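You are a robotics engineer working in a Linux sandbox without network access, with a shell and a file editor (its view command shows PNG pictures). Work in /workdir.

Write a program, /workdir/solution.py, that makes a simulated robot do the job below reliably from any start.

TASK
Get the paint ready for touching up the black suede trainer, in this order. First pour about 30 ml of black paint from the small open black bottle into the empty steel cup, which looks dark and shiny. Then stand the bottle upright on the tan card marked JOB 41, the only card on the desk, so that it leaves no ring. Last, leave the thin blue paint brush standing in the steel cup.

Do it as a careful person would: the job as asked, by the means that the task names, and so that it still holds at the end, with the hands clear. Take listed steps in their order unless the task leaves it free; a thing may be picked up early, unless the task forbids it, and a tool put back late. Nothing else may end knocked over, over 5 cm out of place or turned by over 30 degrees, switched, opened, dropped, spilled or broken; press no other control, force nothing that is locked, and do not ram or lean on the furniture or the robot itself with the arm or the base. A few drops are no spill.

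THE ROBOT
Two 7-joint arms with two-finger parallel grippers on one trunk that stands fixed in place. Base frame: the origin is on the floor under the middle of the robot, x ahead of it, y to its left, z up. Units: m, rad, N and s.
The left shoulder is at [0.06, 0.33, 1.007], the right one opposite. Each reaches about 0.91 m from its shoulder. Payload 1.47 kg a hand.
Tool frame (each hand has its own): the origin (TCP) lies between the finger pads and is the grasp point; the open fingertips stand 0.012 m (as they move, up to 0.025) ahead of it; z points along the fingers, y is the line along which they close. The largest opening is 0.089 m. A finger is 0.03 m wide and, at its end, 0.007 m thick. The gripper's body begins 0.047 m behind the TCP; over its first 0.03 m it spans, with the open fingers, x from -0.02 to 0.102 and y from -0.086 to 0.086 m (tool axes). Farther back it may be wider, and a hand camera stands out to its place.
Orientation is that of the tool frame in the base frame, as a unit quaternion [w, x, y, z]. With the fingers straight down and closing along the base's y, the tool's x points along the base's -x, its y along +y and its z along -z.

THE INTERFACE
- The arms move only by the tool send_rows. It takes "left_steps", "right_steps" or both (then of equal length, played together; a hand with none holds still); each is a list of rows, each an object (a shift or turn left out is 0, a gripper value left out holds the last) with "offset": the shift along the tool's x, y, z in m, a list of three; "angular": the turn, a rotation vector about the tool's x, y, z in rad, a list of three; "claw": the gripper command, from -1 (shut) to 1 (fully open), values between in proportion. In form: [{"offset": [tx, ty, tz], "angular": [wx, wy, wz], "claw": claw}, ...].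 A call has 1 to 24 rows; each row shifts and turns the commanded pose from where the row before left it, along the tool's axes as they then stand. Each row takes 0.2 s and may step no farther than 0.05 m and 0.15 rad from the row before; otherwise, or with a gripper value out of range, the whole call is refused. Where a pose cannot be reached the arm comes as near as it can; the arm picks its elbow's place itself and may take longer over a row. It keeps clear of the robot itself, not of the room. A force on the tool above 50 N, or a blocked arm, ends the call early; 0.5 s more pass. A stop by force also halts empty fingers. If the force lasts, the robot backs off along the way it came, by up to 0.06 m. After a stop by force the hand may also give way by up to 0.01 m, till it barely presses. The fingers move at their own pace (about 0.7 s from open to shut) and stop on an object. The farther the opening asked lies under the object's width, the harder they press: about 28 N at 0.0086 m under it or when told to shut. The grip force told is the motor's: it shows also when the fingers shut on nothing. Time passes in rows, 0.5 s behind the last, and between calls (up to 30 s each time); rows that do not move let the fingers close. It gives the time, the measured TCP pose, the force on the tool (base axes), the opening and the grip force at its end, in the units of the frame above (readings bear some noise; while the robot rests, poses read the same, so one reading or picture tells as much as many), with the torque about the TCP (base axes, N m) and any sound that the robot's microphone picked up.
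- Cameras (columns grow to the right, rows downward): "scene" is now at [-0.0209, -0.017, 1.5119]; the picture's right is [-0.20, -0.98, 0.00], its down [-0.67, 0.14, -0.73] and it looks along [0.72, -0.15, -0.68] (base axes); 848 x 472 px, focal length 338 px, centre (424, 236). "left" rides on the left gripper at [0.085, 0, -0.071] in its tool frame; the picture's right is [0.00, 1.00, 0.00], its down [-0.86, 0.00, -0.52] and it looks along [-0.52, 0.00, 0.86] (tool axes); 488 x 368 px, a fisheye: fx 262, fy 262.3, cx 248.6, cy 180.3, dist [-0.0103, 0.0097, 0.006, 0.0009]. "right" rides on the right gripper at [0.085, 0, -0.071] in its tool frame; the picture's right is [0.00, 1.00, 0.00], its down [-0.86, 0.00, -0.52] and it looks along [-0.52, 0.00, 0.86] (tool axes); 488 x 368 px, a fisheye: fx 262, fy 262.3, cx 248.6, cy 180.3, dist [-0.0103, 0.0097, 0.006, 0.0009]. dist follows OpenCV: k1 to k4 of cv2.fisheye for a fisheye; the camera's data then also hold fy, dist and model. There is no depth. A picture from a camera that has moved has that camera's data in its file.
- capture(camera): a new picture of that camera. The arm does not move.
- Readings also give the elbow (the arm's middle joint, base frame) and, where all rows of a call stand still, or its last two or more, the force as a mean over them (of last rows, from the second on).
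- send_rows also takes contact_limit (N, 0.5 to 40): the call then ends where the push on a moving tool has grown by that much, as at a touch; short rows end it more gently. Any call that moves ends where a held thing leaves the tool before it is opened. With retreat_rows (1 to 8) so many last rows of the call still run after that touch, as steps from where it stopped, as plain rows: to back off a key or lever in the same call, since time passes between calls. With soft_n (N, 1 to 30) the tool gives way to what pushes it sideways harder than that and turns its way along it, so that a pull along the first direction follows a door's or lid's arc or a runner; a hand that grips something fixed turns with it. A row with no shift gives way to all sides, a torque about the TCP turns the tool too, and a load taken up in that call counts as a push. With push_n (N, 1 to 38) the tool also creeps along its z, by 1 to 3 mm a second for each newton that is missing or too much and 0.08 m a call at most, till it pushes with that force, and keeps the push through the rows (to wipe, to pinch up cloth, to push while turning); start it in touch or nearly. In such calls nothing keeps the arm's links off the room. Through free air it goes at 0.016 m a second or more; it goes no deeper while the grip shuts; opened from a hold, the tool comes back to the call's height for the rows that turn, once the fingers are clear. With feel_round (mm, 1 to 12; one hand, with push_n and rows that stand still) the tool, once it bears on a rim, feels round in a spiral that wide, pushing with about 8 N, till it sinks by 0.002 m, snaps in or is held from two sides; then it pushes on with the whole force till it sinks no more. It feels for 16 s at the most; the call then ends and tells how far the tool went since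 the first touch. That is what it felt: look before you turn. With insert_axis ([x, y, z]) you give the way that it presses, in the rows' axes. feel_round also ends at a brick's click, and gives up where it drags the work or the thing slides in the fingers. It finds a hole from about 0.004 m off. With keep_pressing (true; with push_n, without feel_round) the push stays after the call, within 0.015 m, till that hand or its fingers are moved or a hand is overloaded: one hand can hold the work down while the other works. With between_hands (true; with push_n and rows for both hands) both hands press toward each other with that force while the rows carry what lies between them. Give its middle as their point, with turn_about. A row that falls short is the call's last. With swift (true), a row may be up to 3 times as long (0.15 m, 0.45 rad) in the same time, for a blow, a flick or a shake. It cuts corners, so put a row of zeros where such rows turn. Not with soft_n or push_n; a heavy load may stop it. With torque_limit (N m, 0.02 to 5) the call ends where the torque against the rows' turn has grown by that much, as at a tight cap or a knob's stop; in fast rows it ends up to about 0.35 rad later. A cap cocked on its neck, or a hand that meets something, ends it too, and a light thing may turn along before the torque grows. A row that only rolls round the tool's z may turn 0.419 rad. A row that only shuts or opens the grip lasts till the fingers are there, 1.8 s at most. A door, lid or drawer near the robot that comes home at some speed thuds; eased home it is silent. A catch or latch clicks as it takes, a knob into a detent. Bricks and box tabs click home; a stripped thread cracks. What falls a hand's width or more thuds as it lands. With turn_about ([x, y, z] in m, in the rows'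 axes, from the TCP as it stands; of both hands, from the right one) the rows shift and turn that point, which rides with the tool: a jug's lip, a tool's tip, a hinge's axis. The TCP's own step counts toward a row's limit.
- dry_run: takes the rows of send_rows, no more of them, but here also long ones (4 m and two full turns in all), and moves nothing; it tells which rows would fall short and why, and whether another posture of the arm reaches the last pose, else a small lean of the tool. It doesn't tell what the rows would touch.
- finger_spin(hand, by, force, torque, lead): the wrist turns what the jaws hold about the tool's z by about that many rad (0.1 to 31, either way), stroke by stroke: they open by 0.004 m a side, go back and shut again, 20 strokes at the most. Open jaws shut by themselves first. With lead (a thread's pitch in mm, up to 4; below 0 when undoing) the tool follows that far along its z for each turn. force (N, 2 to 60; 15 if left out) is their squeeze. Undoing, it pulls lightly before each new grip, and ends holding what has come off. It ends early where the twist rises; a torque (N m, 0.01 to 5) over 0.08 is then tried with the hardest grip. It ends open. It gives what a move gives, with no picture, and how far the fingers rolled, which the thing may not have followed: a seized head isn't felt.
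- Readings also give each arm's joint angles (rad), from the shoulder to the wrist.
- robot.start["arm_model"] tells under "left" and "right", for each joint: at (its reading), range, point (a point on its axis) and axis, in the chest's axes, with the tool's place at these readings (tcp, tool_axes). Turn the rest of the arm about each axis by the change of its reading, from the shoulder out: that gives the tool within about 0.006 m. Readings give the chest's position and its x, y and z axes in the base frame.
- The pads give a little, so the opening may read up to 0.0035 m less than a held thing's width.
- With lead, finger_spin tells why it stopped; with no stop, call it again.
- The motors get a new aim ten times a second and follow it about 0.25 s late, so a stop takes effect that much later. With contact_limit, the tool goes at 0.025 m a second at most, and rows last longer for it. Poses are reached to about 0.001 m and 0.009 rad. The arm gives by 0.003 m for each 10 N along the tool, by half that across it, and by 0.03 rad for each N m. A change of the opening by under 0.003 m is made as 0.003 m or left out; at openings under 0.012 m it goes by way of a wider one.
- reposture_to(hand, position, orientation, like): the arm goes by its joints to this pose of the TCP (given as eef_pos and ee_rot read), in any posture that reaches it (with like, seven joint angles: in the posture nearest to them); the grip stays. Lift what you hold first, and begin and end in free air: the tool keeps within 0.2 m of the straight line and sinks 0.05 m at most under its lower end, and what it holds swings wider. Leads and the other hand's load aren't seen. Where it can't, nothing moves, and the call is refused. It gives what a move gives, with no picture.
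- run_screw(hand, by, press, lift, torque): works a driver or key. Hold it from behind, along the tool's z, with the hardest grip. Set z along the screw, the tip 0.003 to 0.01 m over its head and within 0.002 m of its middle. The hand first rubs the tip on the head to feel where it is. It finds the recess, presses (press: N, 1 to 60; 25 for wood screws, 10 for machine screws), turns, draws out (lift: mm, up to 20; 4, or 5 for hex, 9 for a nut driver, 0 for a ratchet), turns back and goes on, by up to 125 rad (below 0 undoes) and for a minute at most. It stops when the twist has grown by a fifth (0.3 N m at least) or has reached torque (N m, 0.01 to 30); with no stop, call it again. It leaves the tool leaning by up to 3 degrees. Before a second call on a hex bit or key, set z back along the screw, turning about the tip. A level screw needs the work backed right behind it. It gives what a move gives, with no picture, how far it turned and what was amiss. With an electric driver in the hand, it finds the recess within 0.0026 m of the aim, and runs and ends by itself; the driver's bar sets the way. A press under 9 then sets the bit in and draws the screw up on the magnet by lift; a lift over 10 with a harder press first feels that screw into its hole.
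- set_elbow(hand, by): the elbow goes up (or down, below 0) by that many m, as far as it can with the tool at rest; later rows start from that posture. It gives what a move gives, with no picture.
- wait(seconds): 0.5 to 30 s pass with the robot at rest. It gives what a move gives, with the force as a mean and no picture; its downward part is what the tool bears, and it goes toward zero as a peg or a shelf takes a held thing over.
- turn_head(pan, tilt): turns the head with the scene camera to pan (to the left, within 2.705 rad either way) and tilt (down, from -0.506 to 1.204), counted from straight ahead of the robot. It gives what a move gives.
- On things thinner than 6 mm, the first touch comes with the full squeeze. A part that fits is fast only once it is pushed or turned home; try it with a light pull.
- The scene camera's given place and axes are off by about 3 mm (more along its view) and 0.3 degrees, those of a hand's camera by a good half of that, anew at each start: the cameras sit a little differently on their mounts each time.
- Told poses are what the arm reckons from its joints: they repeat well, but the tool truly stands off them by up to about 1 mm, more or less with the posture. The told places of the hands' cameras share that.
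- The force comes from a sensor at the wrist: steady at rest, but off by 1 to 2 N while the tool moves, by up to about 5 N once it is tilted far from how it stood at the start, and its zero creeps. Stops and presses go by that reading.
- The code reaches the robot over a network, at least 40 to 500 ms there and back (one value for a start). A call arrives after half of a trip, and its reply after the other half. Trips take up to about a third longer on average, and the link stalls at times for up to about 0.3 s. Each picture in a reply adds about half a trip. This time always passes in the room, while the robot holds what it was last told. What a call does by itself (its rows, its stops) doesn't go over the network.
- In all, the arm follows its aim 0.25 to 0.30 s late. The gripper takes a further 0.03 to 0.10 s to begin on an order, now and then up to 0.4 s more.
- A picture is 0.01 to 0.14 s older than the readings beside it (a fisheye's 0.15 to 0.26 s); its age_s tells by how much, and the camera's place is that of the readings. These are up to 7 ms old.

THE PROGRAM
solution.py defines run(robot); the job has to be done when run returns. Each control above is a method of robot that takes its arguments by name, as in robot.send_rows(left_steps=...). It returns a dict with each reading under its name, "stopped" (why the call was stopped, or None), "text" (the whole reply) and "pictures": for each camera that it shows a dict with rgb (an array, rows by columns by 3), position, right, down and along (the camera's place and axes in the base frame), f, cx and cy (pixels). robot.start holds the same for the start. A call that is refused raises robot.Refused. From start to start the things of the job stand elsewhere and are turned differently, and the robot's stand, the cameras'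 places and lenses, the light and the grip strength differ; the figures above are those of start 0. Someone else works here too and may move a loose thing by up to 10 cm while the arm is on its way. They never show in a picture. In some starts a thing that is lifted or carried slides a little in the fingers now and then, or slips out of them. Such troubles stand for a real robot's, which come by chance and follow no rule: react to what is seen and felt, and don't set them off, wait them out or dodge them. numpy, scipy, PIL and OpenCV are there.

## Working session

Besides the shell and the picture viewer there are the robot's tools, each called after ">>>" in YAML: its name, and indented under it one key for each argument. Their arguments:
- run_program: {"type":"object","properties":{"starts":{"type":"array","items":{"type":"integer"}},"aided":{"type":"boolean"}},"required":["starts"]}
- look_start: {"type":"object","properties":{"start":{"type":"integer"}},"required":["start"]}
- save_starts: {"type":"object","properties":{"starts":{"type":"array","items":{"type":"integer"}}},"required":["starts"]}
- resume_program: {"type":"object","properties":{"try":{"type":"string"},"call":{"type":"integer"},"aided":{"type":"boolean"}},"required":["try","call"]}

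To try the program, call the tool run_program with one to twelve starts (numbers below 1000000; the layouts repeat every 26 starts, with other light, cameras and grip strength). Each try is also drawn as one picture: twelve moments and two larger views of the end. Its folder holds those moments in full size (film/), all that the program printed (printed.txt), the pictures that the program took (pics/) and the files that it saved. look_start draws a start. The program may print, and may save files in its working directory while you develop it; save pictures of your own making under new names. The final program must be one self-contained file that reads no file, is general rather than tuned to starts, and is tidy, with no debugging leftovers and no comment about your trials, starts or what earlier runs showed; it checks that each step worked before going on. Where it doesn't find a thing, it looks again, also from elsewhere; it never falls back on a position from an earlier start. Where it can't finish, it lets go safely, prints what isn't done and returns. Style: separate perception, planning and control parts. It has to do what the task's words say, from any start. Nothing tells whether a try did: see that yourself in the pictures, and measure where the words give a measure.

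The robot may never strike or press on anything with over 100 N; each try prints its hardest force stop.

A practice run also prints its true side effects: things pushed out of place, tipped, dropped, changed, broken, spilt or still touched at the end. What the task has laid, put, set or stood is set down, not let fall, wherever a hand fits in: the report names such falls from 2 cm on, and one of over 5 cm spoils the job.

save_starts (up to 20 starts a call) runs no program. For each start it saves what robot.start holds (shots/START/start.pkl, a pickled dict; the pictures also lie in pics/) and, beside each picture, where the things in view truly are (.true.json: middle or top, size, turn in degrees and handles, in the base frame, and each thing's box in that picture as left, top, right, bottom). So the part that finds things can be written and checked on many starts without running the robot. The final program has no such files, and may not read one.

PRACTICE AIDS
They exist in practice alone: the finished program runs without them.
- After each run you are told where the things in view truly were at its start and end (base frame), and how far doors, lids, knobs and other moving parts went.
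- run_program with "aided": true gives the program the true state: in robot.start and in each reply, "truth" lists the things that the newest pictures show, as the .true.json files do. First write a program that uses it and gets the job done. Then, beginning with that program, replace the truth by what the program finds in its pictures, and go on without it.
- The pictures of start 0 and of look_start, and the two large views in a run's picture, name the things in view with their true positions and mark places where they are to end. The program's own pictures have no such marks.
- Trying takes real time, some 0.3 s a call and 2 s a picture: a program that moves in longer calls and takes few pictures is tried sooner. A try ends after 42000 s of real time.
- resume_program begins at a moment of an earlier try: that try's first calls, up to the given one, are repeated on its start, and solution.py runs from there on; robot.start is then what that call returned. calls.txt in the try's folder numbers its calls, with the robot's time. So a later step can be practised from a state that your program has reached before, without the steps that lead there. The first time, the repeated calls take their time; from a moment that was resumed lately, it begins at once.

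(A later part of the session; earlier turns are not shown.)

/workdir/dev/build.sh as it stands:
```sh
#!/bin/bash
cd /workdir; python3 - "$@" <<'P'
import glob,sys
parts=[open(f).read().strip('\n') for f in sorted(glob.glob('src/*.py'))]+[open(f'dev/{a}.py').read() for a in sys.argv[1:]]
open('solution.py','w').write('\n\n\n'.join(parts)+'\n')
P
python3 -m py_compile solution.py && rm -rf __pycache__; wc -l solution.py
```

```bash
cd /workdir && dev/build.sh trace && cat dev/sumlog.py && cat dev/fake.py | head -150
```

```text
1757 solution.py
import sys,glob,re
for run in sys.argv[1:]:
  for d in sorted(glob.glob(f'/workdir/runs/{run}*')):
    L=open(d+'/log.txt').read().split('\n'); print(d.split('/')[-1])
    out=[]; n=0; dry=0
    for i,l in enumerate(L):
        if 'DRY no' in l: dry+=1
        if 'TROUBLE' in l or ('DRY no' in l and dry<2) or ('stopped' in l and 'as was asked' not in l and 'as much as' not in l and 'changed by' not in l and 'TEXT' not in l) or 'sound' in l:
            n+=1
            if n<6: print('   ',i,l[:170])
        m=re.match(r'\s+(find_ring|find_card|find_brush|refit_brush|refit_bottle|pinched_brush|paint_in_cup) None',l)
        if m: out.append(f'{i}:{m.group(1)}=None')
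        if 'brush_stands_in False' in l or 'card_has_moved True' in l: out.append(f'{i}:{l.strip()}')
        m=re.match(r'\s+ranked \((\d+), (\d+), (\S+)\)',l)
        if m and 'ranked' not in L[i+1] and 'ranked' not in L[i-1] and (m.group(3)=='None' or float(m.group(3))<1.5): out.append(f'{i}:rank{m.group(1)}/{m.group(2)}={m.group(3)}')
    print('    dry',dry,' '.join(out)[:300])
"""Kinematic stand-in for the robot, with perception replaced by truth."""
import sys,glob,json,pickle,time,io,contextlib
sys.path.insert(0,'/workdir/dev')
from sol import *
from scipy.spatial.transform import Rotation
Pose,UP=S.Pose,S.UP
MAPS={1:('011_start23',0),23:('011_start23',0),17:('011_start23',-14),4:('020_start57',0),15:('020_start57',0),20:('020_start57',0),22:('019_start6',0),
      0:('011_start0',0),2:('016_start2',0),11:('016_start11',0),3:('019_start3',0),6:('019_start6',0),8:('019_start8',0),13:('019_start13',0)}
for n in (57,59,61,62,64,66,68,70,71,73,76,77): MAPS[n%26]=(f'020_start{n}',0)
def truth(n):
    T={}
    for f in glob.glob(f'/workdir/shots/{n}/pics/*.true.json'):
        d=json.load(open(f)); d=d if isinstance(d,list) else d.get('things',d)
        for t in d: T[t['name']]=t
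    return T
def swivel(ch,q):
    _,_,pts,_=ch.forward(q); s,e,w=pts[:,0],pts[:,3],pts[:,4]
    n=S.unit(w-s); up=S.unit(UP-n*n[:,2:]); left=np.cross(up,n)
    return np.arctan2(((e-s)*left).sum(1),((e-s)*up).sum(1))*np.sign(ch.shoulder[1])
def jac(ch,q,rw=0.3):
    at,ax,pts,axes=ch.forward(q[None]); return at[0],ax[0],np.concatenate([np.cross(axes[0],at[0]-pts[0]),rw*axes[0]],1).T,pts[0]
def dls(ch,q,T,n=3):
    for _ in range(n):
        at,ax,J,_=jac(ch,q); e=np.hstack([T.p-at,0.3*Rotation.from_matrix(T.R@ax.T).as_rotvec()])
        if np.linalg.norm(e)<1e-4: break
        d=J.T@np.linalg.solve(J@J.T+1.5e-4*np.eye(6),e); q=np.clip(q+d/max(1,abs(d).max()/0.25),ch.low,ch.high)
    return q
class Refused(Exception): pass
class FakeView:
    def __init__(s,tool): s.tool=tool
    def without(s,parts): return s
class Robot:
    Refused=Refused
    def __init__(s,n,seed=0,move=0.0,slip=0.0):
        s.rng=np.random.default_rng(1000*seed+n); s.slip=slip; s.n=n
        s.start=pickle.load(open(f'/workdir/shots/{n}/start.pkl','rb')); s.start.pop('pictures')
        s.ch={h:S.Chain(s.start['arm_model'][h],np.array(s.start['chest position'])) for h in S.SIDES}
        s.q={h:np.array(s.start[h+'_joint angles']) for h in S.SIDES}; s.w={h:0.0888 for h in S.SIDES}
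        T=truth(n); s.desk=run_desk(MAPS[n][0]); sh=MAPS[n][1]
        for k in ('height','top','around','seen'): setattr(s.desk,k,np.roll(getattr(s.desk,k),sh,1))
        s.desk.grid=s.desk.grid.astype(float); z=s.z=s.desk.z
        g=lambda k:S.at_height(T[k]['centre'],z)
        s.bottle,s.cup=g('black paint bottle'),g('steel cup'); s.card=S.Card(g('job board')+0.002*UP,np.radians(T['job board']['yaw']+90))
        way=S.level(np.radians(T['paint brush']['yaw'])); s.brush=S.Brush(g('paint brush')+0.0115*UP-0.0925*way,way)
        if move:
            room=S.Room(s.desk); edge=S.ndimage.distance_transform_edt(s.desk.top)*0.005
            for _ in range(100):
                which=s.rng.integers(2); d=move*S.level(s.rng.uniform(0,6.3))*s.rng.uniform(0.5,1)
                p=(s.cup,s.card.centre)[which]+d; o=(s.card.centre,s.cup)[which]
                if room.distance(S.at_height(p,z)[None],())[0]>(0.05,0.07)[which] and edge[s.desk.cells(p)]>0.05 and S.gap(p,o)>0.11:
                    if which: s.card.centre=p
                    else: s.cup=p
                    break
        s.held=s.holder=s.pinch=None; s.t=0; s.left=s.rng.uniform(52,68); s.ml=0; s.Q={h:[] for h in S.SIDES}; s.calls=0; s.log=[]; s.wetdesk=0; s.elbows=0; s.maxtilt=0; s.short=0
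    def pose(s,h): at,ax,_,_=jac(s.ch[h],s.q[h]); return Pose(at,ax)
    def reply(s,stopped=None):
        r={'stopped':stopped,'time_s':s.t}; s.calls+=1
        for h in S.SIDES:
            P=s.pose(h); r.update({h+'_eef_pos':P.p,h+'_ee_rot':np.roll(Rotation.from_matrix(P.R).as_quat(),1),h+'_joint angles':s.q[h],h+'_gripper_width':s.w[h],h+'_elbow':jac(s.ch[h],s.q[h])[3][3]})
        return r
    def paint(s):
        if s.held:
            T=s.pose(s.holder); tilt=np.arccos(np.clip((T.R@s.held.R)[2,2],-1,1))
            if tilt>0.5:
                out=max(0,s.left-S.bottle_keeps(tilt))*0.5; s.left-=out; s.ml+=out
                if S.gap(T.world(s.held.world(0.074*UP)),s.cup)>0.05: s.maxtilt=max(s.maxtilt,tilt)
    def send_rows(s,left_steps=None,right_steps=None,contact_limit=None):
        h,rows=('left',left_steps) if left_steps else ('right',right_steps); T=s.pose(h); s.t+=0.7
        assert 1<=len(rows)<=24
        for r in rows:
            assert np.linalg.norm(r.get('offset',0))<=0.05 and np.linalg.norm(r.get('angular',0))<=0.15
            s.t+=0.2
            if 'claw' in r: s.claw(h,(r['claw']+1)/2*0.0888); continue
            T2=Pose(T.world(r['offset']),T.R@S.turn(r['angular']))
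            for k in (0.5,1): s.q[h]=dls(s.ch[h],s.q[h],T.toward(T2,k))
            T=T2; s.Q[h].append(s.q[h]); s.paint(); P=s.pose(h)
            if h==s.holder and s.held and s.rng.random()<s.slip*0.2/50 and P.p[2]>s.z+0.07:
                a=s.rng.uniform(0.03,0.2); R=S.turn([0,-a,0]); s.held=Pose(R@s.held.p+P.R.T@[0,0,-0.002],R@s.held.R)
            if contact_limit and r['offset']@P.R[2]<0:
                low=P.world(S.PINCH_AT+[0,0,0.0035])[2]-0.008
                if h==s.holder: low=P.world(s.held.p)[2]-0.024*np.hypot(*(P.R@s.held.R)[:2,2]) if s.held else P.world(s.pinch.at(0.185))[2]-0.003
                if low<s.z: return s.reply('touch')
        if np.linalg.norm(s.pose(h).p-T.p)>0.004: s.short+=1
        return s.reply()
    def claw(s,h,w):
        P=s.pose(h)
        if w<0.001 and s.holder is None and np.linalg.norm(P.p-s.bottle-0.04*UP)<0.025: s.holder=h; s.held=Pose(P.local(s.bottle),P.R.T); w=0.047
        elif w<0.001 and s.holder is None and np.linalg.norm(P.world(S.PINCH_AT)-s.brush.at(0.065))<0.015: s.holder=h; s.pinch=s.brush.seen_from(P); w=0.006
        elif h==s.holder and w>s.w[h]:
            if s.held:
                s.bottle=S.at_height(P.world(s.held.p),s.z); s.wetdesk+=s.ml>0 and s.card.margin(s.bottle)<0.024
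            else: s.brush=S.Brush(P.world(s.pinch.butt),P.R@s.pinch.way)
            s.holder=s.held=s.pinch=None
        s.w[h]=w
    def dry_run(s,left_steps=None,right_steps=None):
        h,rows=('left',left_steps) if left_steps else ('right',right_steps); T=s.pose(h); q=s.q[h]
        assert len(rows)<=24
        for r in rows:
            T2=Pose(T.world(r['offset']),T.R@S.turn(r['angular'])); n=int(max(np.linalg.norm(r['offset'])/0.04,np.linalg.norm(r['angular'])/0.12))+1
            for k in np.arange(1,n+1)/n: q=dls(s.ch[h],q,T.toward(T2,k),5)
            T=T2
            if np.linalg.norm(jac(s.ch[h],q)[0]-T.p)>0.003: return {'text':'short'}
        return {'every row is in reach':1}
    def reposture_to(s,hand,position,orientation,like):
        T=Pose(np.array(position),Rotation.from_quat(np.roll(orientation,-1)).as_matrix()); s.q[hand]=dls(s.ch[hand],np.array(like),T,30); s.t+=4; return s.reply()
    def set_elbow(s,hand,by):
        ch=s.ch[hand]; q=s.q[hand]; T=s.pose(hand); z0=jac(ch,q)[3][3,2]; s.t+=2; s.elbows+=1
        for _ in range(150):
            _,_,J,pts=jac(ch,q); n=np.linalg.svd(J)[2][-1]; rest=z0+by-pts[3,2]
            if rest*np.sign(by)<0.001: break
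            if (jac(ch,q+1e-3*n)[3][3,2]-pts[3,2])*by<0: n=-n
            q2=dls(ch,np.clip(q+0.03*n,ch.low,ch.high),T)
            if (jac(ch,q2)[3][3,2]-pts[3,2])*np.sign(by)<1e-5 or np.linalg.norm(jac(ch,q2)[0]-T.p)>0.001: break
            q=q2; s.Q[hand].append(q)
        s.q[hand]=q; return s.reply()
    def wait(s,seconds):
        s.t+=seconds
        for _ in range(2): s.paint()
        return s.reply()
RB=[None]; RANKS=[]
S.Hand.look=lambda h:FakeView(h.pose)
S.DeskMap_=S.DeskMap
class _D(S.DeskMap):
    def __init__(s,views): s.__dict__=RB[0].desk.__dict__
S.DeskMap=_D
S.search_ring=lambda views,ring,desk,*a:[((RB[0].cup if ring is S.CUP_RIM else RB[0].bottle),0.9)]
S.find_ring=lambda view,ring,*a:(RB[0].cup if ring is S.CUP_RIM else RB[0].bottle).copy()
S.refit_bottle=lambda view,held,*a:RB[0].held or held
S.paint_in_cup=lambda *a:RB[0].ml
S.find_card=lambda *a:RB[0].card
S.card_has_moved=lambda *a:False
S.find_brush=S.refit_brush=lambda *a:RB[0].brush
S.pinched_brush=lambda *a:RB[0].pinch
S.brush_stands_in=lambda *a:True
_plan=S.Job.plan
def plan(self,hand,options,*a,**k):
    who=[f.function for f in __import__('inspect').stack()[1:3]]; who=who[1] if who[0] in('plan_to_stand','sight') else who[0]
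    try: o=_plan(self,hand,options,*a,**k)
    except S.NoWay: RANKS.append((who,-9)); raise
    RANKS.append((who,o.score))
    if VERB: print('  plan',hand.name,who,round(o.score,2),np.round(hand.joints,2),'sw',swivel(hand.chain,hand.joints[None]).round(2),o.poses[-1].p.round(3),'head',round(np.degrees(S.heading_of(o.poses[-1].R[:,2]))),'pitch',round(np.degrees(-np.arcsin(o.poses[-1].R[2,2]))),file=sys.stderr)
    return o
S.Job.plan=plan; VERB=False
def go(n,**k):
    r=RB[0]=Robot(n,**k); RANKS.clear(); t=time.time(); out=io.StringIO()
    with contextlib.redirect_stdout(out): S.run(r)
    lines=out.getvalue().strip().split('\n'); txt=f"{n:2d} {lines[-1][:9]:9s} ml{r.ml:3.0f} t{r.t:4.0f} cpu{time.time()-t:3.0f} el{r.elbows:2d}"
    for h in S.SIDES:
        Q=np.array(r.Q[h]); ch=r.ch[h]; sw=swivel(ch,Q)
        txt+=f" {h[0]}: q2 {Q[:,1].min():5.2f} q6 {Q[:,5].min():5.2f} lim {np.minimum(Q-ch.low,ch.high-Q).min():.2f} sw {sw.min():5.2f}..{sw.max():.2f}"
```

>>> run_program:
  starts: [61,64,70,76,77,66,68,73]
  aided: true

```text
start 61: the program ran to its end; ended at 387 s after 203 calls; force stops 0; side effects: none; picture: runs/022_start61/film.png
truly, at the start (base frame, m): black paint bottle middle [0.547, 0.395, 0.737], turned 173.0 degrees; steel cup middle [0.729, -0.302, 0.746], turned 79.0 degrees; job board middle [0.774, -0.16, 0.701], turned 86.0 degrees; paint brush middle [0.558, 0.117, 0.712], turned 131.0 degrees; black paint cap middle [0.49, 0.215, 0.709], turned 15.0 degrees; phone middle [0.554, 0.135, 0.704], turned 1.0 degrees; motorbike key middle [0.51, 0.243, 0.705], turned 170.0 degrees; sauce cap middle [0.697, 0.386, 0.902], turned -78.0 degrees; padlock key middle [0.582, 0.199, 0.713], turned to -0.0 degrees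 (shut 0.0, open 90.0); key remote middle [0.526, 0.288, 0.707], turned 46.0 degrees; brass key middle [0.565, 0.259, 0.706], turned to -0.0 degrees (shut -100.0, open 100.0); stud box lid middle [0.595, 0.31, 0.728], turned 1.0 degrees; padlock middle [0.632, 0.197, 0.711], turned -3.0 degrees; drawer key middle [0.568, 0.272, 0.701], turned to 0.0 degrees (shut -100.0, open 100.0); empty sachet middle [0.615, 0.136, 0.701], its own corners [[0.6, 0.113, 0.7], [0.63, 0.114, 0.7], [0.629, 0.159, 0.7], [0.599, 0.158, 0.7]], 100% lying open; ticket button middle [0.754, 0.048, 0.801], slid to -0.0 (shut 0.0, open 0.002)
truly, at the end (base frame, m): black paint bottle middle [0.774, -0.155, 0.739], turned 86.0 degrees; steel cup middle [0.729, -0.302, 0.746], turned 79.0 degrees; job board middle [0.774, -0.16, 0.701], turned 86.0 degrees; paint brush middle [0.744, -0.312, 0.789], turned 153.0 degrees; sauce cap middle [0.697, 0.386, 0.902], turned -78.0 degrees; sauce bottle middle [0.697, 0.386, 0.804], turned -78.0 degrees; flask cap middle [0.802, 0.381, 0.881], turned -78.0 degrees; stud box lid middle [0.595, 0.31, 0.728], turned 1.0 degrees
truly, parts that move: padlock key turns from 0 (shut) to 90 (open) degrees: -0 at the start, -0 to -0 on the way, -0 at the end; brass key turns from -100 (shut) to 100 (open) degrees: -0 at the start, -0 to -0 on the way, -0 at the end; drawer key turns from -100 (shut) to 100 (open) degrees: 0 at the start, 0 to 0 on the way, 0 at the end; ticket button slides from 0 (shut) to 2 (open) mm: -0 at the start, -0 to -0 on the way, -0 at the end; padlock shackle turns from 0 (shut) to -180 (open) degrees: -183.6 at the start, -183.6 to -183.6 on the way, -183.6 at the end; unlock button slides from 0 (shut) to 1 (open) mm: -0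 at the start, -0 to -0 on the way, -0 at the end; find button slides from 0 (shut) to 1 (open) mm: -0 at the start, -0 to -0 on the way, -0 at the end; lock button slides from 0 (shut) to 1 (open) mm: -0 at the start, -0 to -0 on the way, -0 at the end
gauge 0.0 t 174
dip 76.6 True
gauge 21.3 t 217
dip 79.7 True
gauge 27.0 t 255
dip 81.6 True
gauge 28.1 t 294
About 28 ml are in the cup.
Done.

start 64: the program ran to its end; ended at 424 s after 200 calls; force stops 0; side effects: black paint tipped; spilled 35 ml or g; black paint was dropped, not set down; something was spilt; picture: runs/022_start64/film.png
truly, at the start (base frame, m): black paint bottle middle [0.561, 0.397, 0.737], turned 87.0 degrees; steel cup middle [0.625, -0.433, 0.746], turned 175.0 degrees; job board middle [0.822, -0.192, 0.701], turned 10.0 degrees; paint brush middle [0.558, 0.117, 0.712], turned 131.0 degrees; phone middle [0.554, 0.135, 0.704], turned 1.0 degrees; ticket button middle [0.754, 0.048, 0.801], slid to -0.0 (shut 0.0, open 0.002); padlock key middle [0.582, 0.199, 0.713], turned to -0.0 degrees (shut 0.0, open 90.0); black paint cap middle [0.49, 0.215, 0.709], turned 15.0 degrees; empty sachet middle [0.615, 0.136, 0.701], its own corners [[0.6, 0.113, 0.7], [0.63, 0.114, 0.7], [0.629, 0.159, 0.7], [0.599, 0.158, 0.7]], 100% lying open; suede trainer middle [0.569, -0.075, 0.756], turned 125.0 degrees; padlock middle [0.632, 0.197, 0.711], turned -3.0 degrees; motorbike key middle [0.51, 0.243, 0.705], turned 170.0 degrees; ticket printer middle [0.726, 0.078, 0.751], turned 0.0 degrees; brass key middle [0.565, 0.259, 0.706], turned to -0.0 degrees (shut -100.0, open 100.0); find button middle [0.524, 0.284, 0.714], slid to -0.0 (shut 0.0, open 0.001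); sauce cap middle [0.697, 0.386, 0.902], turned -78.0 degrees
truly, at the end (base frame, m): black paint bottle middle [0.099, -0.157, 0.069], turned 117.0 degrees; steel cup middle [0.625, -0.433, 0.746], turned 175.0 degrees; job board middle [0.822, -0.192, 0.701], turned 10.0 degrees; paint brush middle [0.558, 0.117, 0.712], turned 131.0 degrees; sauce cap middle [0.697, 0.386, 0.902], turned -78.0 degrees; sauce bottle middle [0.697, 0.386, 0.804], turned -78.0 degrees; flask cap middle [0.802, 0.381, 0.881], turned -78.0 degrees; stud box lid middle [0.595, 0.31, 0.728], turned 1.0 degrees; find button middle [0.524, 0.284, 0.714], slid to -0.0 (shut 0.0, open 0.001)
truly, parts that move: ticket button slides from 0 (shut) to 2 (open) mm: -0 at the start, -0 to -0 on the way, -0 at the end; padlock key turns from 0 (shut) to 90 (open) degrees: -0 at the start, -0 to -0 on the way, -0 at the end; brass key turns from -100 (shut) to 100 (open) degrees: -0 at the start, -0 to -0 on the way, -0 at the end; find button slides from 0 (shut) to 1 (open) mm: -0 at the start, -0 to -0 on the way, -0 at the end; unlock button slides from 0 (shut) to 1 (open) mm: -0 at the start, -0 to -0 on the way, -0 at the end; lock button slides from 0 (shut) to 1 (open) mm: -0 at the start, -0 to -0 on the way, -0 at the end; drawer key turns from -100 (shut) to 100 (open) degrees: 0 at the start, 0 to 0 on the way, 0 at the end; padlock shackle turns from 0 (shut) to -180 (open) degrees: -183.6 at the start, -183.6 to -183.6 on the way, -183.6 at the end
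Trouble: the left hand was stopped: stopped in row 7 (left hand): the held thing left the tool; the commanded pose is now the measured one.
Trouble: the left hand lost what it held.
Trouble: the left hand has no clear way.
Trouble: the left hand has no clear way.
Not done: pour the paint into the cup; stand the bottle on the card; stand the brush in the cup.

start 70: the program ran to its end; ended at 496 s after 234 calls; force stops 0; side effects: black paint tipped; spilled 31 ml or g; black paint was dropped, not set down; something was spilt; picture: runs/022_start70/film.png
truly, at the start (base frame, m): black paint bottle middle [0.504, 0.278, 0.737], turned 0.0 degrees; steel cup middle [0.642, -0.381, 0.746], turned -127.0 degrees; job board middle [0.805, -0.154, 0.701], turned 178.0 degrees; paint brush middle [0.558, 0.067, 0.712], turned 131.0 degrees; suede trainer middle [0.569, -0.125, 0.756], turned 125.0 degrees; black paint cap middle [0.49, 0.165, 0.709], turned 15.0 degrees; phone middle [0.554, 0.085, 0.704], turned 1.0 degrees; motorbike key middle [0.51, 0.193, 0.705], turned 170.0 degrees; padlock key middle [0.582, 0.149, 0.713], turned to -0.0 degrees (shut 0.0, open 90.0); key remote middle [0.526, 0.238, 0.707], turned 46.0 degrees; brass key middle [0.565, 0.209, 0.706], turned to -0.0 degrees (shut -100.0, open 100.0)
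truly, at the end (base frame, m): black paint bottle middle [0.553, 0.314, 0.724], turned -90.0 degrees; steel cup middle [0.642, -0.381, 0.746], turned -127.0 degrees; job board middle [0.805, -0.154, 0.701], turned 178.0 degrees; paint brush middle [0.558, 0.067, 0.712], turned 131.0 degrees; sauce cap middle [0.697, 0.336, 0.902], turned -78.0 degrees; sauce bottle middle [0.697, 0.336, 0.804], turned -78.0 degrees
truly, parts that move: padlock key turns from 0 (shut) to 90 (open) degrees: -0 at the start, -0 to -0 on the way, -0 at the end; brass key turns from -100 (shut) to 100 (open) degrees: -0 at the start, -0 to 1.2 on the way, 1.2 at the end; drawer key turns from -100 (shut) to 100 (open) degrees: 0 at the start, 0 to 14.9 on the way, 14.9 at the end; padlock shackle turns from 0 (shut) to -180 (open) degrees: -183.6 at the start, -183.6 to -183.6 on the way, -183.6 at the end; ticket button slides from 0 (shut) to 2 (open) mm: -0 at the start, -0 to -0 on the way, -0 at the end; lock button slides from 0 (shut) to 1 (open) mm: -0 at the start, -0 to -0 on the way, -0 at the end; unlock button slides from 0 (shut) to 1 (open) mm: -0 at the start, -0 to -0 on the way, -0 at the end; find button slides from 0 (shut) to 1 (open) mm: -0 at the start, -0 to -0 on the way, -0 at the end
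Trouble: the left hand lost what it held.
Trouble: the left hand has no clear way.
Trouble: the left hand has no clear way.
Trouble: the left hand has no clear way.
Not done: pour the paint into the cup; stand the bottle on the card; stand the brush in the cup.

start 76: the program ran to its end; ended at 434 s after 208 calls; force stops 0; side effects: none; picture: runs/022_start76/film.png
truly, at the start (base frame, m): black paint bottle middle [0.552, 0.344, 0.737], turned -39.0 degrees; steel cup middle [0.504, -0.484, 0.746], turned 69.0 degrees; job board middle [0.839, -0.181, 0.701], turned -157.0 degrees; paint brush middle [0.558, 0.067, 0.712], turned 131.0 degrees; black paint cap middle [0.49, 0.165, 0.709], turned 15.0 degrees; phone middle [0.554, 0.085, 0.704], turned 1.0 degrees; motorbike key middle [0.51, 0.193, 0.705], turned 170.0 degrees; padlock key middle [0.582, 0.149, 0.713], turned to -0.0 degrees (shut 0.0, open 90.0); key remote middle [0.526, 0.238, 0.707], turned 46.0 degrees; suede trainer middle [0.569, -0.125, 0.756], turned 125.0 degrees; brass key middle [0.565, 0.209, 0.706], turned to -0.0 degrees (shut -100.0, open 100.0); empty sachet middle [0.615, 0.086, 0.701], its own corners [[0.6, 0.063, 0.7], [0.63, 0.064, 0.7], [0.629, 0.109, 0.7], [0.599, 0.108, 0.7]], 100% lying open; padlock middle [0.632, 0.147, 0.711], turned -3.0 degrees
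truly, at the end (base frame, m): black paint bottle middle [0.841, -0.18, 0.739], turned -87.0 degrees; steel cup middle [0.504, -0.484, 0.746], turned 69.0 degrees; job board middle [0.839, -0.181, 0.701], turned -157.0 degrees; paint brush middle [0.514, -0.501, 0.794], turned 120.0 degrees; sauce cap middle [0.697, 0.336, 0.902], turned -78.0 degrees; sauce bottle middle [0.697, 0.336, 0.804], turned -78.0 degrees
truly, parts that move: padlock key turns from 0 (shut) to 90 (open) degrees: -0 at the start, -0 to -0 on the way, -0 at the end; brass key turns from -100 (shut) to 100 (open) degrees: -0 at the start, -0 to -0 on the way, -0 at the end; drawer key turns from -100 (shut) to 100 (open) degrees: 0 at the start, 0 to 0 on the way, 0 at the end; padlock shackle turns from 0 (shut) to -180 (open) degrees: -183.6 at the start, -183.6 to -183.6 on the way, -183.6 at the end; ticket button slides from 0 (shut) to 2 (open) mm: -0 at the start, -0 to -0 on the way, -0 at the end; lock button slides from 0 (shut) to 1 (open) mm: -0 at the start, -0 to -0 on the way, -0 at the end; unlock button slides from 0 (shut) to 1 (open) mm: -0 at the start, -0 to -0 on the way, -0 at the end; find button slides from 0 (shut) to 1 (open) mm: -0 at the start, -0 to -0 on the way, -0 at the end
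gauge 0.0 t 195
dip 76.6 True
gauge 19.8 t 238
dip 82.8 True
gauge 27.4 t 279
dip 84.6 True
gauge 29.6 t 321
About 30 ml are in the cup.
Done.

start 77: the program ran to its end; ended at 498 s after 249 calls; force stops 0; side effects: none; picture: runs/022_start77/film.png
truly, at the start (base frame, m): black paint bottle middle [0.557, 0.34, 0.737], turned 12.0 degrees; steel cup middle [0.691, -0.417, 0.746], turned -137.0 degrees; job board middle [0.894, -0.162, 0.701], turned 39.0 degrees; paint brush middle [0.558, 0.067, 0.712], turned 131.0 degrees; sauce cap middle [0.697, 0.336, 0.902], turned -78.0 degrees; suede trainer middle [0.569, -0.125, 0.756], turned 125.0 degrees; phone middle [0.554, 0.085, 0.704], turned 1.0 degrees; padlock key ring middle [0.564, 0.15, 0.712], turned to -3.8 degrees (shut -120.0, open 120.0); ticket button middle [0.754, -0.002, 0.801], slid to -0.0 (shut 0.0, open 0.002); padlock key middle [0.582, 0.149, 0.713], turned to -0.0 degrees (shut 0.0, open 90.0); black paint cap middle [0.49, 0.165, 0.709], turned 15.0 degrees; padlock middle [0.632, 0.147, 0.711], turned -3.0 degrees; empty sachet middle [0.615, 0.086, 0.701], its own corners [[0.6, 0.063, 0.7], [0.63, 0.064, 0.7], [0.629, 0.109, 0.7], [0.599, 0.108, 0.7]], 100% lying open; motorbike key middle [0.51, 0.193, 0.705], turned 170.0 degrees; brass key middle [0.565, 0.209, 0.706], turned to -0.0 degrees (shut -100.0, open 100.0); find button middle [0.524, 0.234, 0.714], slid to -0.0 (shut 0.0, open 0.001)
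truly, at the end (base frame, m): black paint bottle middle [0.885, -0.15, 0.739], turned -18.0 degrees; steel cup middle [0.691, -0.417, 0.746], turned -137.0 degrees; job board middle [0.894, -0.162, 0.701], turned 39.0 degrees; paint brush middle [0.701, -0.432, 0.789], turned 130.0 degrees; sauce cap middle [0.697, 0.336, 0.902], turned -78.0 degrees; sauce bottle middle [0.697, 0.336, 0.804], turned -78.0 degrees
truly, parts that move: padlock key ring turns from -120 (shut) to 120 (open) degrees: -3.8 at the start, -3.8 to -3.7 on the way, -3.7 at the end; ticket button slides from 0 (shut) to 2 (open) mm: -0 at the start, -0 to -0 on the way, -0 at the end; padlock key turns from 0 (shut) to 90 (open) degrees: -0 at the start, -0 to -0 on the way, -0 at the end; brass key turns from -100 (shut) to 100 (open) degrees: -0 at the start, -0 to -0 on the way, -0 at the end; find button slides from 0 (shut) to 1 (open) mm: -0 at the start, -0 to -0 on the way, -0 at the end; unlock button slides from 0 (shut) to 1 (open) mm: -0 at the start, -0 to -0 on the way, -0 at the end; lock button slides from 0 (shut) to 1 (open) mm: -0 at the start, -0 to -0 on the way, -0 at the end; drawer key turns from -100 (shut) to 100 (open) degrees: 0 at the start, 0 to 0 on the way, 0 at the end
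Trouble: the right hand lost what it held.
gauge 0.0 t 302
dip 76.6 True
gauge 19.8 t 348
dip 82.8 True
gauge 30.4 t 390
About 30 ml are in the cup.
Done.

start 66: the program ran to its end; ended at 404 s after 206 calls; force stops 0; side effects: none; picture: runs/022_start66/film.png
truly, at the start (base frame, m): black paint bottle middle [0.594, 0.396, 0.737], turned 142.0 degrees; steel cup middle [0.541, -0.33, 0.746], turned 156.0 degrees; job board middle [0.891, -0.199, 0.701], turned 142.0 degrees; paint brush middle [0.558, 0.117, 0.712], turned 131.0 degrees; black paint cap middle [0.49, 0.215, 0.709], turned 15.0 degrees; phone middle [0.554, 0.135, 0.704], turned 1.0 degrees; suede trainer middle [0.569, -0.075, 0.756], turned 125.0 degrees; motorbike key middle [0.51, 0.243, 0.705], turned 170.0 degrees; padlock key middle [0.582, 0.199, 0.713], turned to -0.0 degrees (shut 0.0, open 90.0); empty sachet middle [0.615, 0.136, 0.701], its own corners [[0.6, 0.113, 0.7], [0.63, 0.114, 0.7], [0.629, 0.159, 0.7], [0.599, 0.158, 0.7]], 100% lying open
truly, at the end (base frame, m): black paint bottle middle [0.896, -0.199, 0.739], turned 113.0 degrees; steel cup middle [0.541, -0.33, 0.746], turned 156.0 degrees; job board middle [0.891, -0.199, 0.701], turned 142.0 degrees; paint brush middle [0.558, -0.337, 0.788], turned 157.0 degrees; sauce cap middle [0.697, 0.386, 0.902], turned -78.0 degrees; sauce bottle middle [0.697, 0.386, 0.804], turned -78.0 degrees; flask cap middle [0.802, 0.381, 0.881], turned -78.0 degrees; stud box lid middle [0.595, 0.31, 0.728], turned 1.0 degrees
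truly, parts that move: padlock key turns from 0 (shut) to 90 (open) degrees: -0 at the start, -0 to -0 on the way, -0 at the end; brass key turns from -100 (shut) to 100 (open) degrees: -0 at the start, -0 to -0 on the way, -0 at the end; drawer key turns from -100 (shut) to 100 (open) degrees: 0 at the start, 0 to 0 on the way, 0 at the end; padlock shackle turns from 0 (shut) to -180 (open) degrees: -183.6 at the start, -183.7 to -183.6 on the way, -183.7 at the end; ticket button slides from 0 (shut) to 2 (open) mm: -0 at the start, -0 to -0 on the way, -0 at the end; unlock button slides from 0 (shut) to 1 (open) mm: -0 at the start, -0 to -0 on the way, -0 at the end; lock button slides from 0 (shut) to 1 (open) mm: -0 at the start, -0 to -0 on the way, -0 at the end; find button slides from 0 (shut) to 1 (open) mm: -0 at the start, -0 to -0 on the way, -0 at the end
gauge 0.0 t 181
dip 76.6 True
gauge 14.6 t 223
dip 86.3 True
gauge 25.1 t 265
dip 89.7 True
gauge 29.6 t 307
About 30 ml are in the cup.
Done.

start 68: the program ran to its end; ended at 369 s after 187 calls; force stops 0; side effects: none; picture: runs/022_start68/film.png
truly, at the start (base frame, m): black paint bottle middle [0.504, 0.328, 0.737], turned 0.0 degrees; steel cup middle [0.679, -0.411, 0.746], turned 29.0 degrees; job board middle [0.88, -0.184, 0.701], turned 32.0 degrees; paint brush middle [0.558, 0.117, 0.712], turned 131.0 degrees; phone middle [0.554, 0.135, 0.704], turned 1.0 degrees; black paint cap middle [0.49, 0.215, 0.709], turned 15.0 degrees; padlock key middle [0.582, 0.199, 0.713], turned to -0.0 degrees (shut 0.0, open 90.0); suede trainer middle [0.569, -0.075, 0.756], turned 125.0 degrees; motorbike key middle [0.51, 0.243, 0.705], turned 170.0 degrees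; empty sachet middle [0.615, 0.136, 0.701], its own corners [[0.6, 0.113, 0.7], [0.63, 0.114, 0.7], [0.629, 0.159, 0.7], [0.599, 0.158, 0.7]], 100% lying open; ticket button middle [0.754, 0.048, 0.801], slid to -0.0 (shut 0.0, open 0.002); padlock middle [0.632, 0.197, 0.711], turned -3.0 degrees; brass key middle [0.565, 0.259, 0.706], turned to -0.0 degrees (shut -100.0, open 100.0); key remote middle [0.526, 0.288, 0.707], turned 46.0 degrees; sauce cap middle [0.697, 0.386, 0.902], turned -78.0 degrees; key bunch middle [0.569, 0.275, 0.703], turned 0.0 degrees
truly, at the end (base frame, m): black paint bottle middle [0.884, -0.183, 0.739], turned -96.0 degrees; steel cup middle [0.679, -0.411, 0.746], turned 29.0 degrees; job board middle [0.88, -0.184, 0.701], turned 32.0 degrees; paint brush middle [0.691, -0.425, 0.788], turned 134.0 degrees; sauce cap middle [0.697, 0.386, 0.902], turned -78.0 degrees; sauce bottle middle [0.697, 0.386, 0.804], turned -78.0 degrees; flask cap middle [0.802, 0.381, 0.881], turned -78.0 degrees; stud box lid middle [0.595, 0.31, 0.728], turned 1.0 degrees; lock button middle [0.539, 0.3, 0.714], slid to -0.0 (shut 0.0, open 0.001); unlock button middle [0.532, 0.292, 0.714], slid to -0.0 (shut 0.0, open 0.001); find button middle [0.524, 0.284, 0.714], slid to -0.0 (shut 0.0, open 0.001)
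truly, parts that move: padlock key turns from 0 (shut) to 90 (open) degrees: -0 at the start, -0 to -0 on the way, -0 at the end; ticket button slides from 0 (shut) to 2 (open) mm: -0 at the start, -0 to -0 on the way, -0 at the end; brass key turns from -100 (shut) to 100 (open) degrees: -0 at the start, -0 to -0 on the way, -0 at the end; drawer key turns from -100 (shut) to 100 (open) degrees: 0 at the start, 0 to 0 on the way, 0 at the end; padlock shackle turns from 0 (shut) to -180 (open) degrees: -183.6 at the start, -183.6 to -183.6 on the way, -183.6 at the end; unlock button slides from 0 (shut) to 1 (open) mm: -0 at the start, -0 to -0 on the way, -0 at the end; find button slides from 0 (shut) to 1 (open) mm: -0 at the start, -0 to -0 on the way, -0 at the end; lock button slides from 0 (shut) to 1 (open) mm: -0 at the start, -0 to -0 on the way, -0 at the end
gauge 0.0 t 179
dip 76.6 True
gauge 16.1 t 223
dip 85.2 True
gauge 28.1 t 265
About 28 ml are in the cup.
Done.

start 73: the program ran to its end; ended at 412 s after 208 calls; force stops 0; side effects: none; picture: runs/022_start73/film.png
truly, at the start (base frame, m): black paint bottle middle [0.504, 0.278, 0.737], turned 0.0 degrees; steel cup middle [0.64, -0.389, 0.746], turned 140.0 degrees; job board middle [0.835, -0.192, 0.701], turned -132.0 degrees; paint brush middle [0.558, 0.067, 0.712], turned 131.0 degrees; suede trainer middle [0.569, -0.125, 0.756], turned 125.0 degrees; black paint cap middle [0.49, 0.165, 0.709], turned 15.0 degrees
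truly, at the end (base frame, m): black paint bottle middle [0.833, -0.192, 0.739], turned -79.0 degrees; steel cup middle [0.64, -0.389, 0.746], turned 140.0 degrees; job board middle [0.835, -0.192, 0.701], turned -132.0 degrees; paint brush middle [0.654, -0.401, 0.788], turned 136.0 degrees; sauce cap middle [0.697, 0.336, 0.902], turned -78.0 degrees; sauce bottle middle [0.697, 0.336, 0.804], turned -78.0 degrees
truly, parts that move: find button slides from 0 (shut) to 1 (open) mm: -0 at the start, -0 to -0 on the way, -0 at the end; unlock button slides from 0 (shut) to 1 (open) mm: -0 at the start, -0 to -0 on the way, -0 at the end; lock button slides from 0 (shut) to 1 (open) mm: -0 at the start, -0 to -0 on the way, -0 at the end; brass key turns from -100 (shut) to 100 (open) degrees: -0 at the start, -0 to -0 on the way, -0 at the end; drawer key turns from -100 (shut) to 100 (open) degrees: 0 at the start, 0 to 0 on the way, 0 at the end; padlock shackle turns from 0 (shut) to -180 (open) degrees: -183.6 at the start, -183.6 to -183.6 on the way, -183.6 at the end; ticket button slides from 0 (shut) to 2 (open) mm: -0 at the start, -0 to -0 on the way, -0 at the end; padlock key turns from 0 (shut) to 90 (open) degrees: -0 at the start, -0 to -0 on the way, -0 at the end
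gauge 0.0 t 181
dip 76.6 True
gauge 14.3 t 226
dip 86.5 True
gauge 25.9 t 266
dip 89.5 True
gauge 30.4 t 307
About 30 ml are in the cup.
Done.
```

```bash
cd /workdir && python3 dev/sumlog.py 022; grep -v "^   ranked" runs/022_start64/log.txt | sed -n '/pick_bottle/,$p' | head -50 | cut -c1-230
```

```text
022_start61
    dry 0 230:find_brush=None
022_start64
    57 117.8 l send_rows p[0.5631 0.3953 0.7989] w0.0331 F[0.4, 0.2, -1.0] q[-1.65  1.21  1.24  2.26 -0.87  0.46 -0.84] stopped in row 7 (left hand): the held thing left the too
    77 TROUBLE the left hand was stopped: stopped in row 7 (left hand): the held thing left the tool; the commanded pose is now the measured one ['pour', 'hold_bottle', 'pick_bo
    99 139.5 l send_rows p[ 0.5046 -0.1271  0.9137] w0.0000 F[0.0, 0.3, 0.4] q[-0.37  0.88  1.22  1.92 -0.35  0.44 -0.83] stopped in row 12 (left hand): the held thing left the 
    119 TROUBLE the left hand lost what it held ['hold_bottle', 'park_bottle', 'travel', 'wait', '_check_load']
    212 TROUBLE the left hand has no clear way ['goes_through', 'pour', 'hold_bottle', 'pick_bottle', 'plan']
    dry 0 
022_start66
    dry 0 
022_start68
    dry 0 206:find_brush=None 237:pinched_brush=None
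022_start70
    56 121.0 l send_rows p[0.5023 0.2762 0.8212] w0.0082 F[0.0, 0.0, -0.1] q[-1.65  1.14  1.39  2.61 -2.22  0.55  1.03] stopped in row 9 (left hand): the held thing left the too
    76 TROUBLE the left hand lost what it held ['pick_bottle', 'grip_bottle', 'travel', 'wait', '_check_load']
    168 TROUBLE the left hand has no clear way ['goes_through', 'pour', 'hold_bottle', 'pick_bottle', 'plan']
    216 TROUBLE the left hand has no clear way ['goes_through', 'pour', 'hold_bottle', 'pick_bottle', 'plan']
    264 TROUBLE the left hand has no clear way ['goes_through', 'pour', 'hold_bottle', 'pick_bottle', 'plan']
    dry 0 
022_start73
    dry 0 230:find_brush=None
022_start76
    dry 0 231:find_brush=None
022_start77
    112 173.1 r send_rows p[ 0.4919 -0.2659  0.8123] w0.0000 F[-1.3, -0.4, 0.9] q[-1.73  1.38  1.26  2.59 -2.06  0.44  0.43] stopped in row 8 (right hand): the held thing left th
    132 TROUBLE the right hand lost what it held ['pick_bottle', 'grip_bottle', 'travel', 'wait', '_check_load']
    dry 0 295:find_brush=None
  VIEW 21 left pick_bottle  black paint bottle[0.561, 0.397, 0.737]t0 steel cup[0.625, -0.433, 0.746]t0 paint brush[0.558, 0.117, 0.712]t22
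   find_ring [0.5632 0.3955 0.6975]
104.7 l send_rows p[0.5632 0.3958 0.8182] w0.0698 F[0.1, 0.3, 0.3] q[-1.67  1.19  1.3   2.27 -0.85  0.48 -0.83] 
108.8 l send_rows p[0.5633 0.3951 0.7414] w0.0698 F[0.1, 0.5, 0.3] q[-1.57  1.27  1.1   2.22 -0.92  0.37 -0.88] 
  VIEW 22 left grip_bottle  black paint bottle[0.561, 0.397, 0.737]t0 steel cup[0.625, -0.433, 0.746]t0 paint brush[0.558, 0.117, 0.712]t22
   refit_bottle (array([ 20.7,  -0.1, -23.2]), 'tilt', 0.0, array([0.563 , 0.3958, 0.7355]))
111.5 l send_rows p[0.5632 0.3951 0.7414] w0.0468 F[0.19, 0.26, 0.39] q[-1.57  1.27  1.1   2.22 -0.93  0.37 -0.88] 
  VIEW 23 left grip_bottle  black paint bottle[0.561, 0.397, 0.737]t0 steel cup[0.625, -0.433, 0.746]t0 paint brush[0.558, 0.117, 0.712]t22
   refit_bottle (array([ 20.3,  -0.6, -22.9]), 'tilt', 0.0, array([0.5633, 0.3962, 0.735 ]))
115.8 l send_rows p[0.5627 0.396  0.7559] w0.0468 F[0.2, 0.2, -0.6] q[-1.59  1.26  1.14  2.23 -0.93  0.4  -0.87] 
117.8 l send_rows p[0.5631 0.3953 0.7989] w0.0331 F[0.4, 0.2, -1.0] q[-1.65  1.21  1.24  2.26 -0.87  0.46 -0.84] stopped in row 7 (left hand): the held thing left the tool; the commanded pose is now the measured one
   TEXT time_s: 117.8
left_eef_pos: [0.5631, 0.3953, 0.7989]
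left_ee_rot: [0.162, 0.837, -0.407, 0.329]
left_wrist_force: [0.4, 0.2, -1.0]
left_ft_torque: [-0.04, 0.02, -0.05]
left_gripper_width: 0.0331
left_grasp_force: 25.8
left_joint angles: [-1.648, 1.208, 1.244, 2.264, -0.867, 0.456, -0.84]
left_elbow: [0.0881, 0.6132, 1.0951]
right_eef_pos: [0.45, -0.5596, 1.059]
right_ee_rot: [-0.001, 0.953, 0.002, 0.304]
right_wrist_force: [-0.1, -0.1, -0.1]
right_ft_torque: [0.02, -0.02, 0.02]
right_gripper_width: 0.0889
right_grasp_force: 0.1
right_joint angles: [-2.121, 1.553, 2.194, 2.309, -1.278, 1.408, 0.271]
right_elbow: [-0.056, -0.6019, 1.0431]
left joints allow a turn about the tool's z of: [2.443,
119.5 l wait p[0.5632 0.3952 0.7986] w0.0331 F[0.34, 0.38, -0.85] q[-1.65  1.21  1.24  2.26 -0.87  0.46 -0.84] 
TROUBLE the left hand was stopped: stopped in row 7 (left hand): the held thing left the tool; the commanded pose is now the measured one ['pour', 'hold_bottle', 'pick_bottle', 'grip_bottle', 'travel']
125.0 l send_rows p[0.5632 0.3959 0.9781] w0.0331 F[0.2, 0.1, -0.7] q[-1.81  1.11  1.71  2.2  -0.62  0.79 -0.76] 
127.1 r send_rows p[ 0.45   -0.5596  1.059 ] w0.0889 F[-0.1, -0.24, -0.26] q[-2.12  1.55  2.19  2.31 -1.28  1.41  0.27] 
131.4 l set_elbow p[0.5632 0.3958 0.9778] w0.0331 F[0.2, 0.2, -0.6] q[-1.84  0.9   1.68  2.23 -0.32  0.7  -0.97] 
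136.4 l send_rows p[0.528  0.069  0.9393] w0.0331 F[0.2, 0.3, -0.8] q[-1.11  0.78  1.53  2.29 -0.32  0.41 -0.84] 
139.5 l send_rows p[ 0.5046 -0.1271  0.9137] w0.0000 F[0.0, 0.3, 0.4] q[-0.37  0.88  1.22  1.92 -0.35  0.44 -0.83] stopped in row 12 (left hand): the held thing left the tool; the commanded pose is now the measured one thud
   TEXT time_s: 139.5
left_eef_pos: [0.5046, -0.1271, 0.9137]
left_ee_rot: [-0.268, -0.643, 0.672, -0.252]
left_wrist_force: [0.0, 0.3, 0.4]
left_ft_torque: [0.0, -0.02, 0.02]
left_gripper_width: 0.0
left_grasp_force: 21.1
left_joint angles: [-0.372, 0.883, 1.218, 1.915, -0.349, 0.438, -0.829]
left_elbow: [0.2999, 0.371, 1.1791]
right_eef_pos: [0.45, -0.5594, 1.059]
right_ee_rot: [-0.001, 0.953, 0.003, 0.304]
right_wrist_force: [-0.3, 0.0, -0.1]
right_ft_torque: [0.0, -0.05, 0.01]
right_gripper_width: 0.0889
```

```bash
cd /workdir && grep -v "^   ranked" runs/022_start70/log.txt | sed -n '/pick_bottle/,$p' | head -40 | cut -c1-230; echo; grep -v "^   ranked" runs/022_start77/log.txt | grep -B14 -A4 TROUBLE | cut -c1-230
```

```text
  VIEW 21 left pick_bottle  black paint bottle[0.504, 0.278, 0.737]t0 steel cup[0.642, -0.381, 0.746]t0 paint brush[0.558, 0.067, 0.712]t22
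   find_ring [0.5032 0.2762 0.699 ]
107.1 l send_rows p[0.503  0.2767 0.8195] w0.0700 F[0.2, 0.3, 0.3] q[-1.65  1.14  1.38  2.6  -2.2   0.55  1.03] 
111.4 l send_rows p[0.5037 0.276  0.7429] w0.0700 F[0.1, 0.3, 0.4] q[-1.55  1.31  1.16  2.53 -2.5   0.6   1.1 ] 
  VIEW 22 left grip_bottle  black paint bottle[0.504, 0.278, 0.737]t0 steel cup[0.642, -0.381, 0.746]t0 paint brush[0.558, 0.067, 0.712]t22
   refit_bottle (array([ 19.5,  -0.2, -23.6]), 'tilt', 0.0, array([0.5021, 0.2768, 0.7365]))
114.2 l send_rows p[0.5035 0.276  0.7431] w0.0473 F[0.09, 0.18, 0.37] q[-1.55  1.31  1.16  2.53 -2.5   0.6   1.1 ] 
  VIEW 23 left grip_bottle  black paint bottle[0.504, 0.276, 0.737]t0 steel cup[0.642, -0.381, 0.746]t0 paint brush[0.558, 0.067, 0.712]t22
   refit_bottle (array([ 19.8,   0.7, -23.4]), 'tilt', 0.0, array([0.5019, 0.2758, 0.7367]))
118.5 l send_rows p[0.503  0.2761 0.7582] w0.0473 F[0.3, 0.1, -0.7] q[-1.56  1.28  1.2   2.55 -2.45  0.6   1.09] 
121.0 l send_rows p[0.5023 0.2762 0.8212] w0.0082 F[0.0, 0.0, -0.1] q[-1.65  1.14  1.39  2.61 -2.22  0.55  1.03] stopped in row 9 (left hand): the held thing left the tool; the commanded pose is now the measured one
   TEXT time_s: 121.0
left_eef_pos: [0.5023, 0.2762, 0.8212]
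left_ee_rot: [0.068, 0.913, -0.176, 0.363]
left_wrist_force: [0.0, 0.0, -0.1]
left_ft_torque: [-0.02, -0.01, -0.04]
left_gripper_width: 0.0082
left_grasp_force: 3.2
left_joint angles: [-1.653, 1.143, 1.389, 2.609, -2.215, 0.55, 1.035]
left_elbow: [0.0888, 0.6039, 1.1201]
right_eef_pos: [0.4513, -0.5606, 1.0599]
right_ee_rot: [-0.001, 0.953, 0.002, 0.303]
right_wrist_force: [0.1, -0.9, 0.2]
right_ft_torque: [0.1, 0.04, 0.09]
right_gripper_width: 0.0887
right_grasp_force: 0.0
right_joint angles: [-2.115, 1.548, 2.192, 2.302, -1.278, 1.41, 0.271]
right_elbow: [-0.0549, -0.6019, 1.0441]
left joints allow a turn about the tool's z of: [5.411, -
122.7 l wait p[0.5023 0.2763 0.8211] w0.0000 F[0.03, 0.2, -0.07] q[-1.65  1.14  1.39  2.61 -2.22  0.55  1.04] 
TROUBLE the left hand lost what it held ['pick_bottle', 'grip_bottle', 'travel', 'wait', '_check_load']
127.9 l send_rows p[0.5026 0.2757 0.9793] w0.0000 F[0.0, 0.3, 0.1] q[-1.92  1.04  1.96  2.63 -1.42  0.61  0.62] 
130.1 r send_rows p[ 0.4513 -0.5605  1.0599] w0.0887 F[0.48, -0.45, 0.46] q[-2.12  1.55  2.19  2.3  -1.28  1.41  0.27] 
134.5 l send_rows p[0.4489 0.5603 1.0607] w0.0000 F[0.0, 0.0, 0.2] q[-2.33  1.24  2.12  2.33 -1.04  1.1   0.16] 
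136.3 l send_rows p[0.4492 0.5596 1.0605] w0.0887 F[0.06, -0.06, 0.2] q[-2.33  1.24  2.12  2.33 -1.04  1.1   0.16] 
138.3 l reposture_to p[0.3252 0.2797 1.074 ] w0.0887 F[0.5, 0.4, 0.4] q[-2.16  1.34  2.84  2.71 -0.73  1.38  0.86] 
  VIEW 24 left survey 
141.5 l send_rows p[0.3783 0.3906 1.0747] w0.0887 F[-0.1, 0.1, 0.3] q[-2.24  1.43  2.53  2.62 -0.95  1.37  0.58] 
  VIEW 25 left survey 
144.5 l send_rows p[0.4296 0.2792 1.0739] w0.0887 F[0.0, 0.4, 0.2] q[-2.02  1.06  2.53  2.55 -0.97  1.17  0.89] 

left_gripper_width: 0.0699
left_grasp_force: 0.1
left_joint angles: [-2.244, 1.365, 2.147, 2.318, -1.141, 1.23, 0.213]
left_elbow: [-0.0812, 0.5769, 1.0951]
right_eef_pos: [0.4919, -0.2659, 0.8123]
right_ee_rot: [-0.136, 0.864, 0.297, 0.383]
right_wrist_force: [-1.3, -0.4, 0.9]
right_ft_torque: [-0.02, -0.05, -0.09]
right_gripper_width: 0.0
right_grasp_force: 5.4
right_joint angles: [-1.731, 1.384, 1.262, 2.59, -2.059, 0.443, 0.426]
right_elbow: [0.063, -0.625, 1.0462]
right joints allow a turn about the tool's z of: [2.967, -
174.6 r wait p[ 0.4919 -0.266   0.8123] w0.0000 F[-0.94, -0.05, 0.53] q[-1.73  1.39  1.26  2.59 -2.06  0.44  0.43] 
TROUBLE the right hand lost what it held ['pick_bottle', 'grip_bottle', 'travel', 'wait', '_check_load']
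176.4 l send_rows p[0.4492 0.5597 1.0611] w0.0699 F[-0.24, -0.04, -0.27] q[-2.24  1.36  2.15  2.32 -1.14  1.23  0.21] 
181.4 r send_rows p[ 0.4922 -0.2656  0.977 ] w0.0000 F[-0.7, 0.0, 0.7] q[-1.9   1.26  1.84  2.65 -1.32  0.58  0.18] 
183.4 r set_elbow p[ 0.4921 -0.2655  0.9767] w0.0000 F[-0.7, 0.1, 0.7] q[-1.86  1.38  1.84  2.64 -1.4   0.7   0.21] 
186.6 r send_rows p[ 0.4495 -0.56    1.0606] w0.0000 F[-0.5, 0.0, 0.6] q[-2.29  1.29  2.13  2.32 -1.08  1.16  0.18] 
```

```bash
cd /workdir && grep -H "left the tool" runs/*/log.txt | grep -v TEXT | grep -v TROUBLE | grep " send_rows" | sed -E 's/q\[[^]]*\]//; s/the commanded.*one//' | cut -c1-200; cat dev/slips.py; timeout 200 python3 dev/slips.py 022 2>&1 | tail -30
```

```text
runs/016_start11/log.txt:483.6 l send_rows p[0.5791 0.0933 0.7543] w0.0000 F[0.2, 0.2, -0.2]  stopped in row 6 (left hand): the held thing left the tool; 
runs/020_start61/log.txt:157.9 r send_rows p[ 0.4862 -0.1957  0.812 ] w0.0000 F[4.1, 3.7, 0.5]  stopped in row 8 (right hand): the held thing left the tool; 
runs/020_start70/log.txt:189.9 r send_rows p[ 0.4898 -0.2327  0.8464] w0.0000 F[0.5, -0.9, 0.7]  stopped in row 12 (right hand): the held thing left the tool; 
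runs/022_start64/log.txt:117.8 l send_rows p[0.5631 0.3953 0.7989] w0.0331 F[0.4, 0.2, -1.0]  stopped in row 7 (left hand): the held thing left the tool; 
runs/022_start64/log.txt:139.5 l send_rows p[ 0.5046 -0.1271  0.9137] w0.0000 F[0.0, 0.3, 0.4]  stopped in row 12 (left hand): the held thing left the tool;  thud
runs/022_start70/log.txt:121.0 l send_rows p[0.5023 0.2762 0.8212] w0.0082 F[0.0, 0.0, -0.1]  stopped in row 9 (left hand): the held thing left the tool; 
runs/022_start77/log.txt:173.1 r send_rows p[ 0.4919 -0.2659  0.8123] w0.0000 F[-1.3, -0.4, 0.9]  stopped in row 8 (right hand): the held thing left the tool; 
import re,glob,sys,numpy as np
for r in sys.argv[1:]:
  for d in sorted(glob.glob(f'/workdir/runs/{r}*')):
    last=None; who=''; out=[]; t=0; tl=0; dips=0
    for l in open(d+'/log.txt'):
        m=re.match(r'([\d.]+) [lr] ',l)
        if m: t=float(m[1])
        m=re.match(r'\s+VIEW \d+ (\w+) (\w+)',l)
        if m: who=m[2]; hand=m[1][0]
        m=re.match(r'\s+refit_bottle \(array\(\[(.*?)\]\)',l)
        if m:
            v=np.array([float(x) for x in m[1].split(',')])
            if last is not None and who!='grip_bottle' and np.linalg.norm(v-last)>4: out.append(f"{hand}{tl:.0f}-{t:.0f}s {lw[:4]}>{who[:4]} ({last[0]:.0f},{last[2]:.0f})->({v[0]:.0f},{v[2]:.0f})")
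            last=v; tl=t; lw=who
    if out: print(d.split('/')[-1],*out,sep='\n    ')
022_start61
    l92-112s grip>chec (20,-22)->(14,-14)
    r262-294s tip_>view (28,-23)->(24,-26)
    r296-304s chec>stan (24,-25)->(20,-28)
022_start73
    r273-307s tip_>view (28,-25)->(24,-28)
022_start77
    r390-395s view>chec (29,-23)->(23,-25)
```

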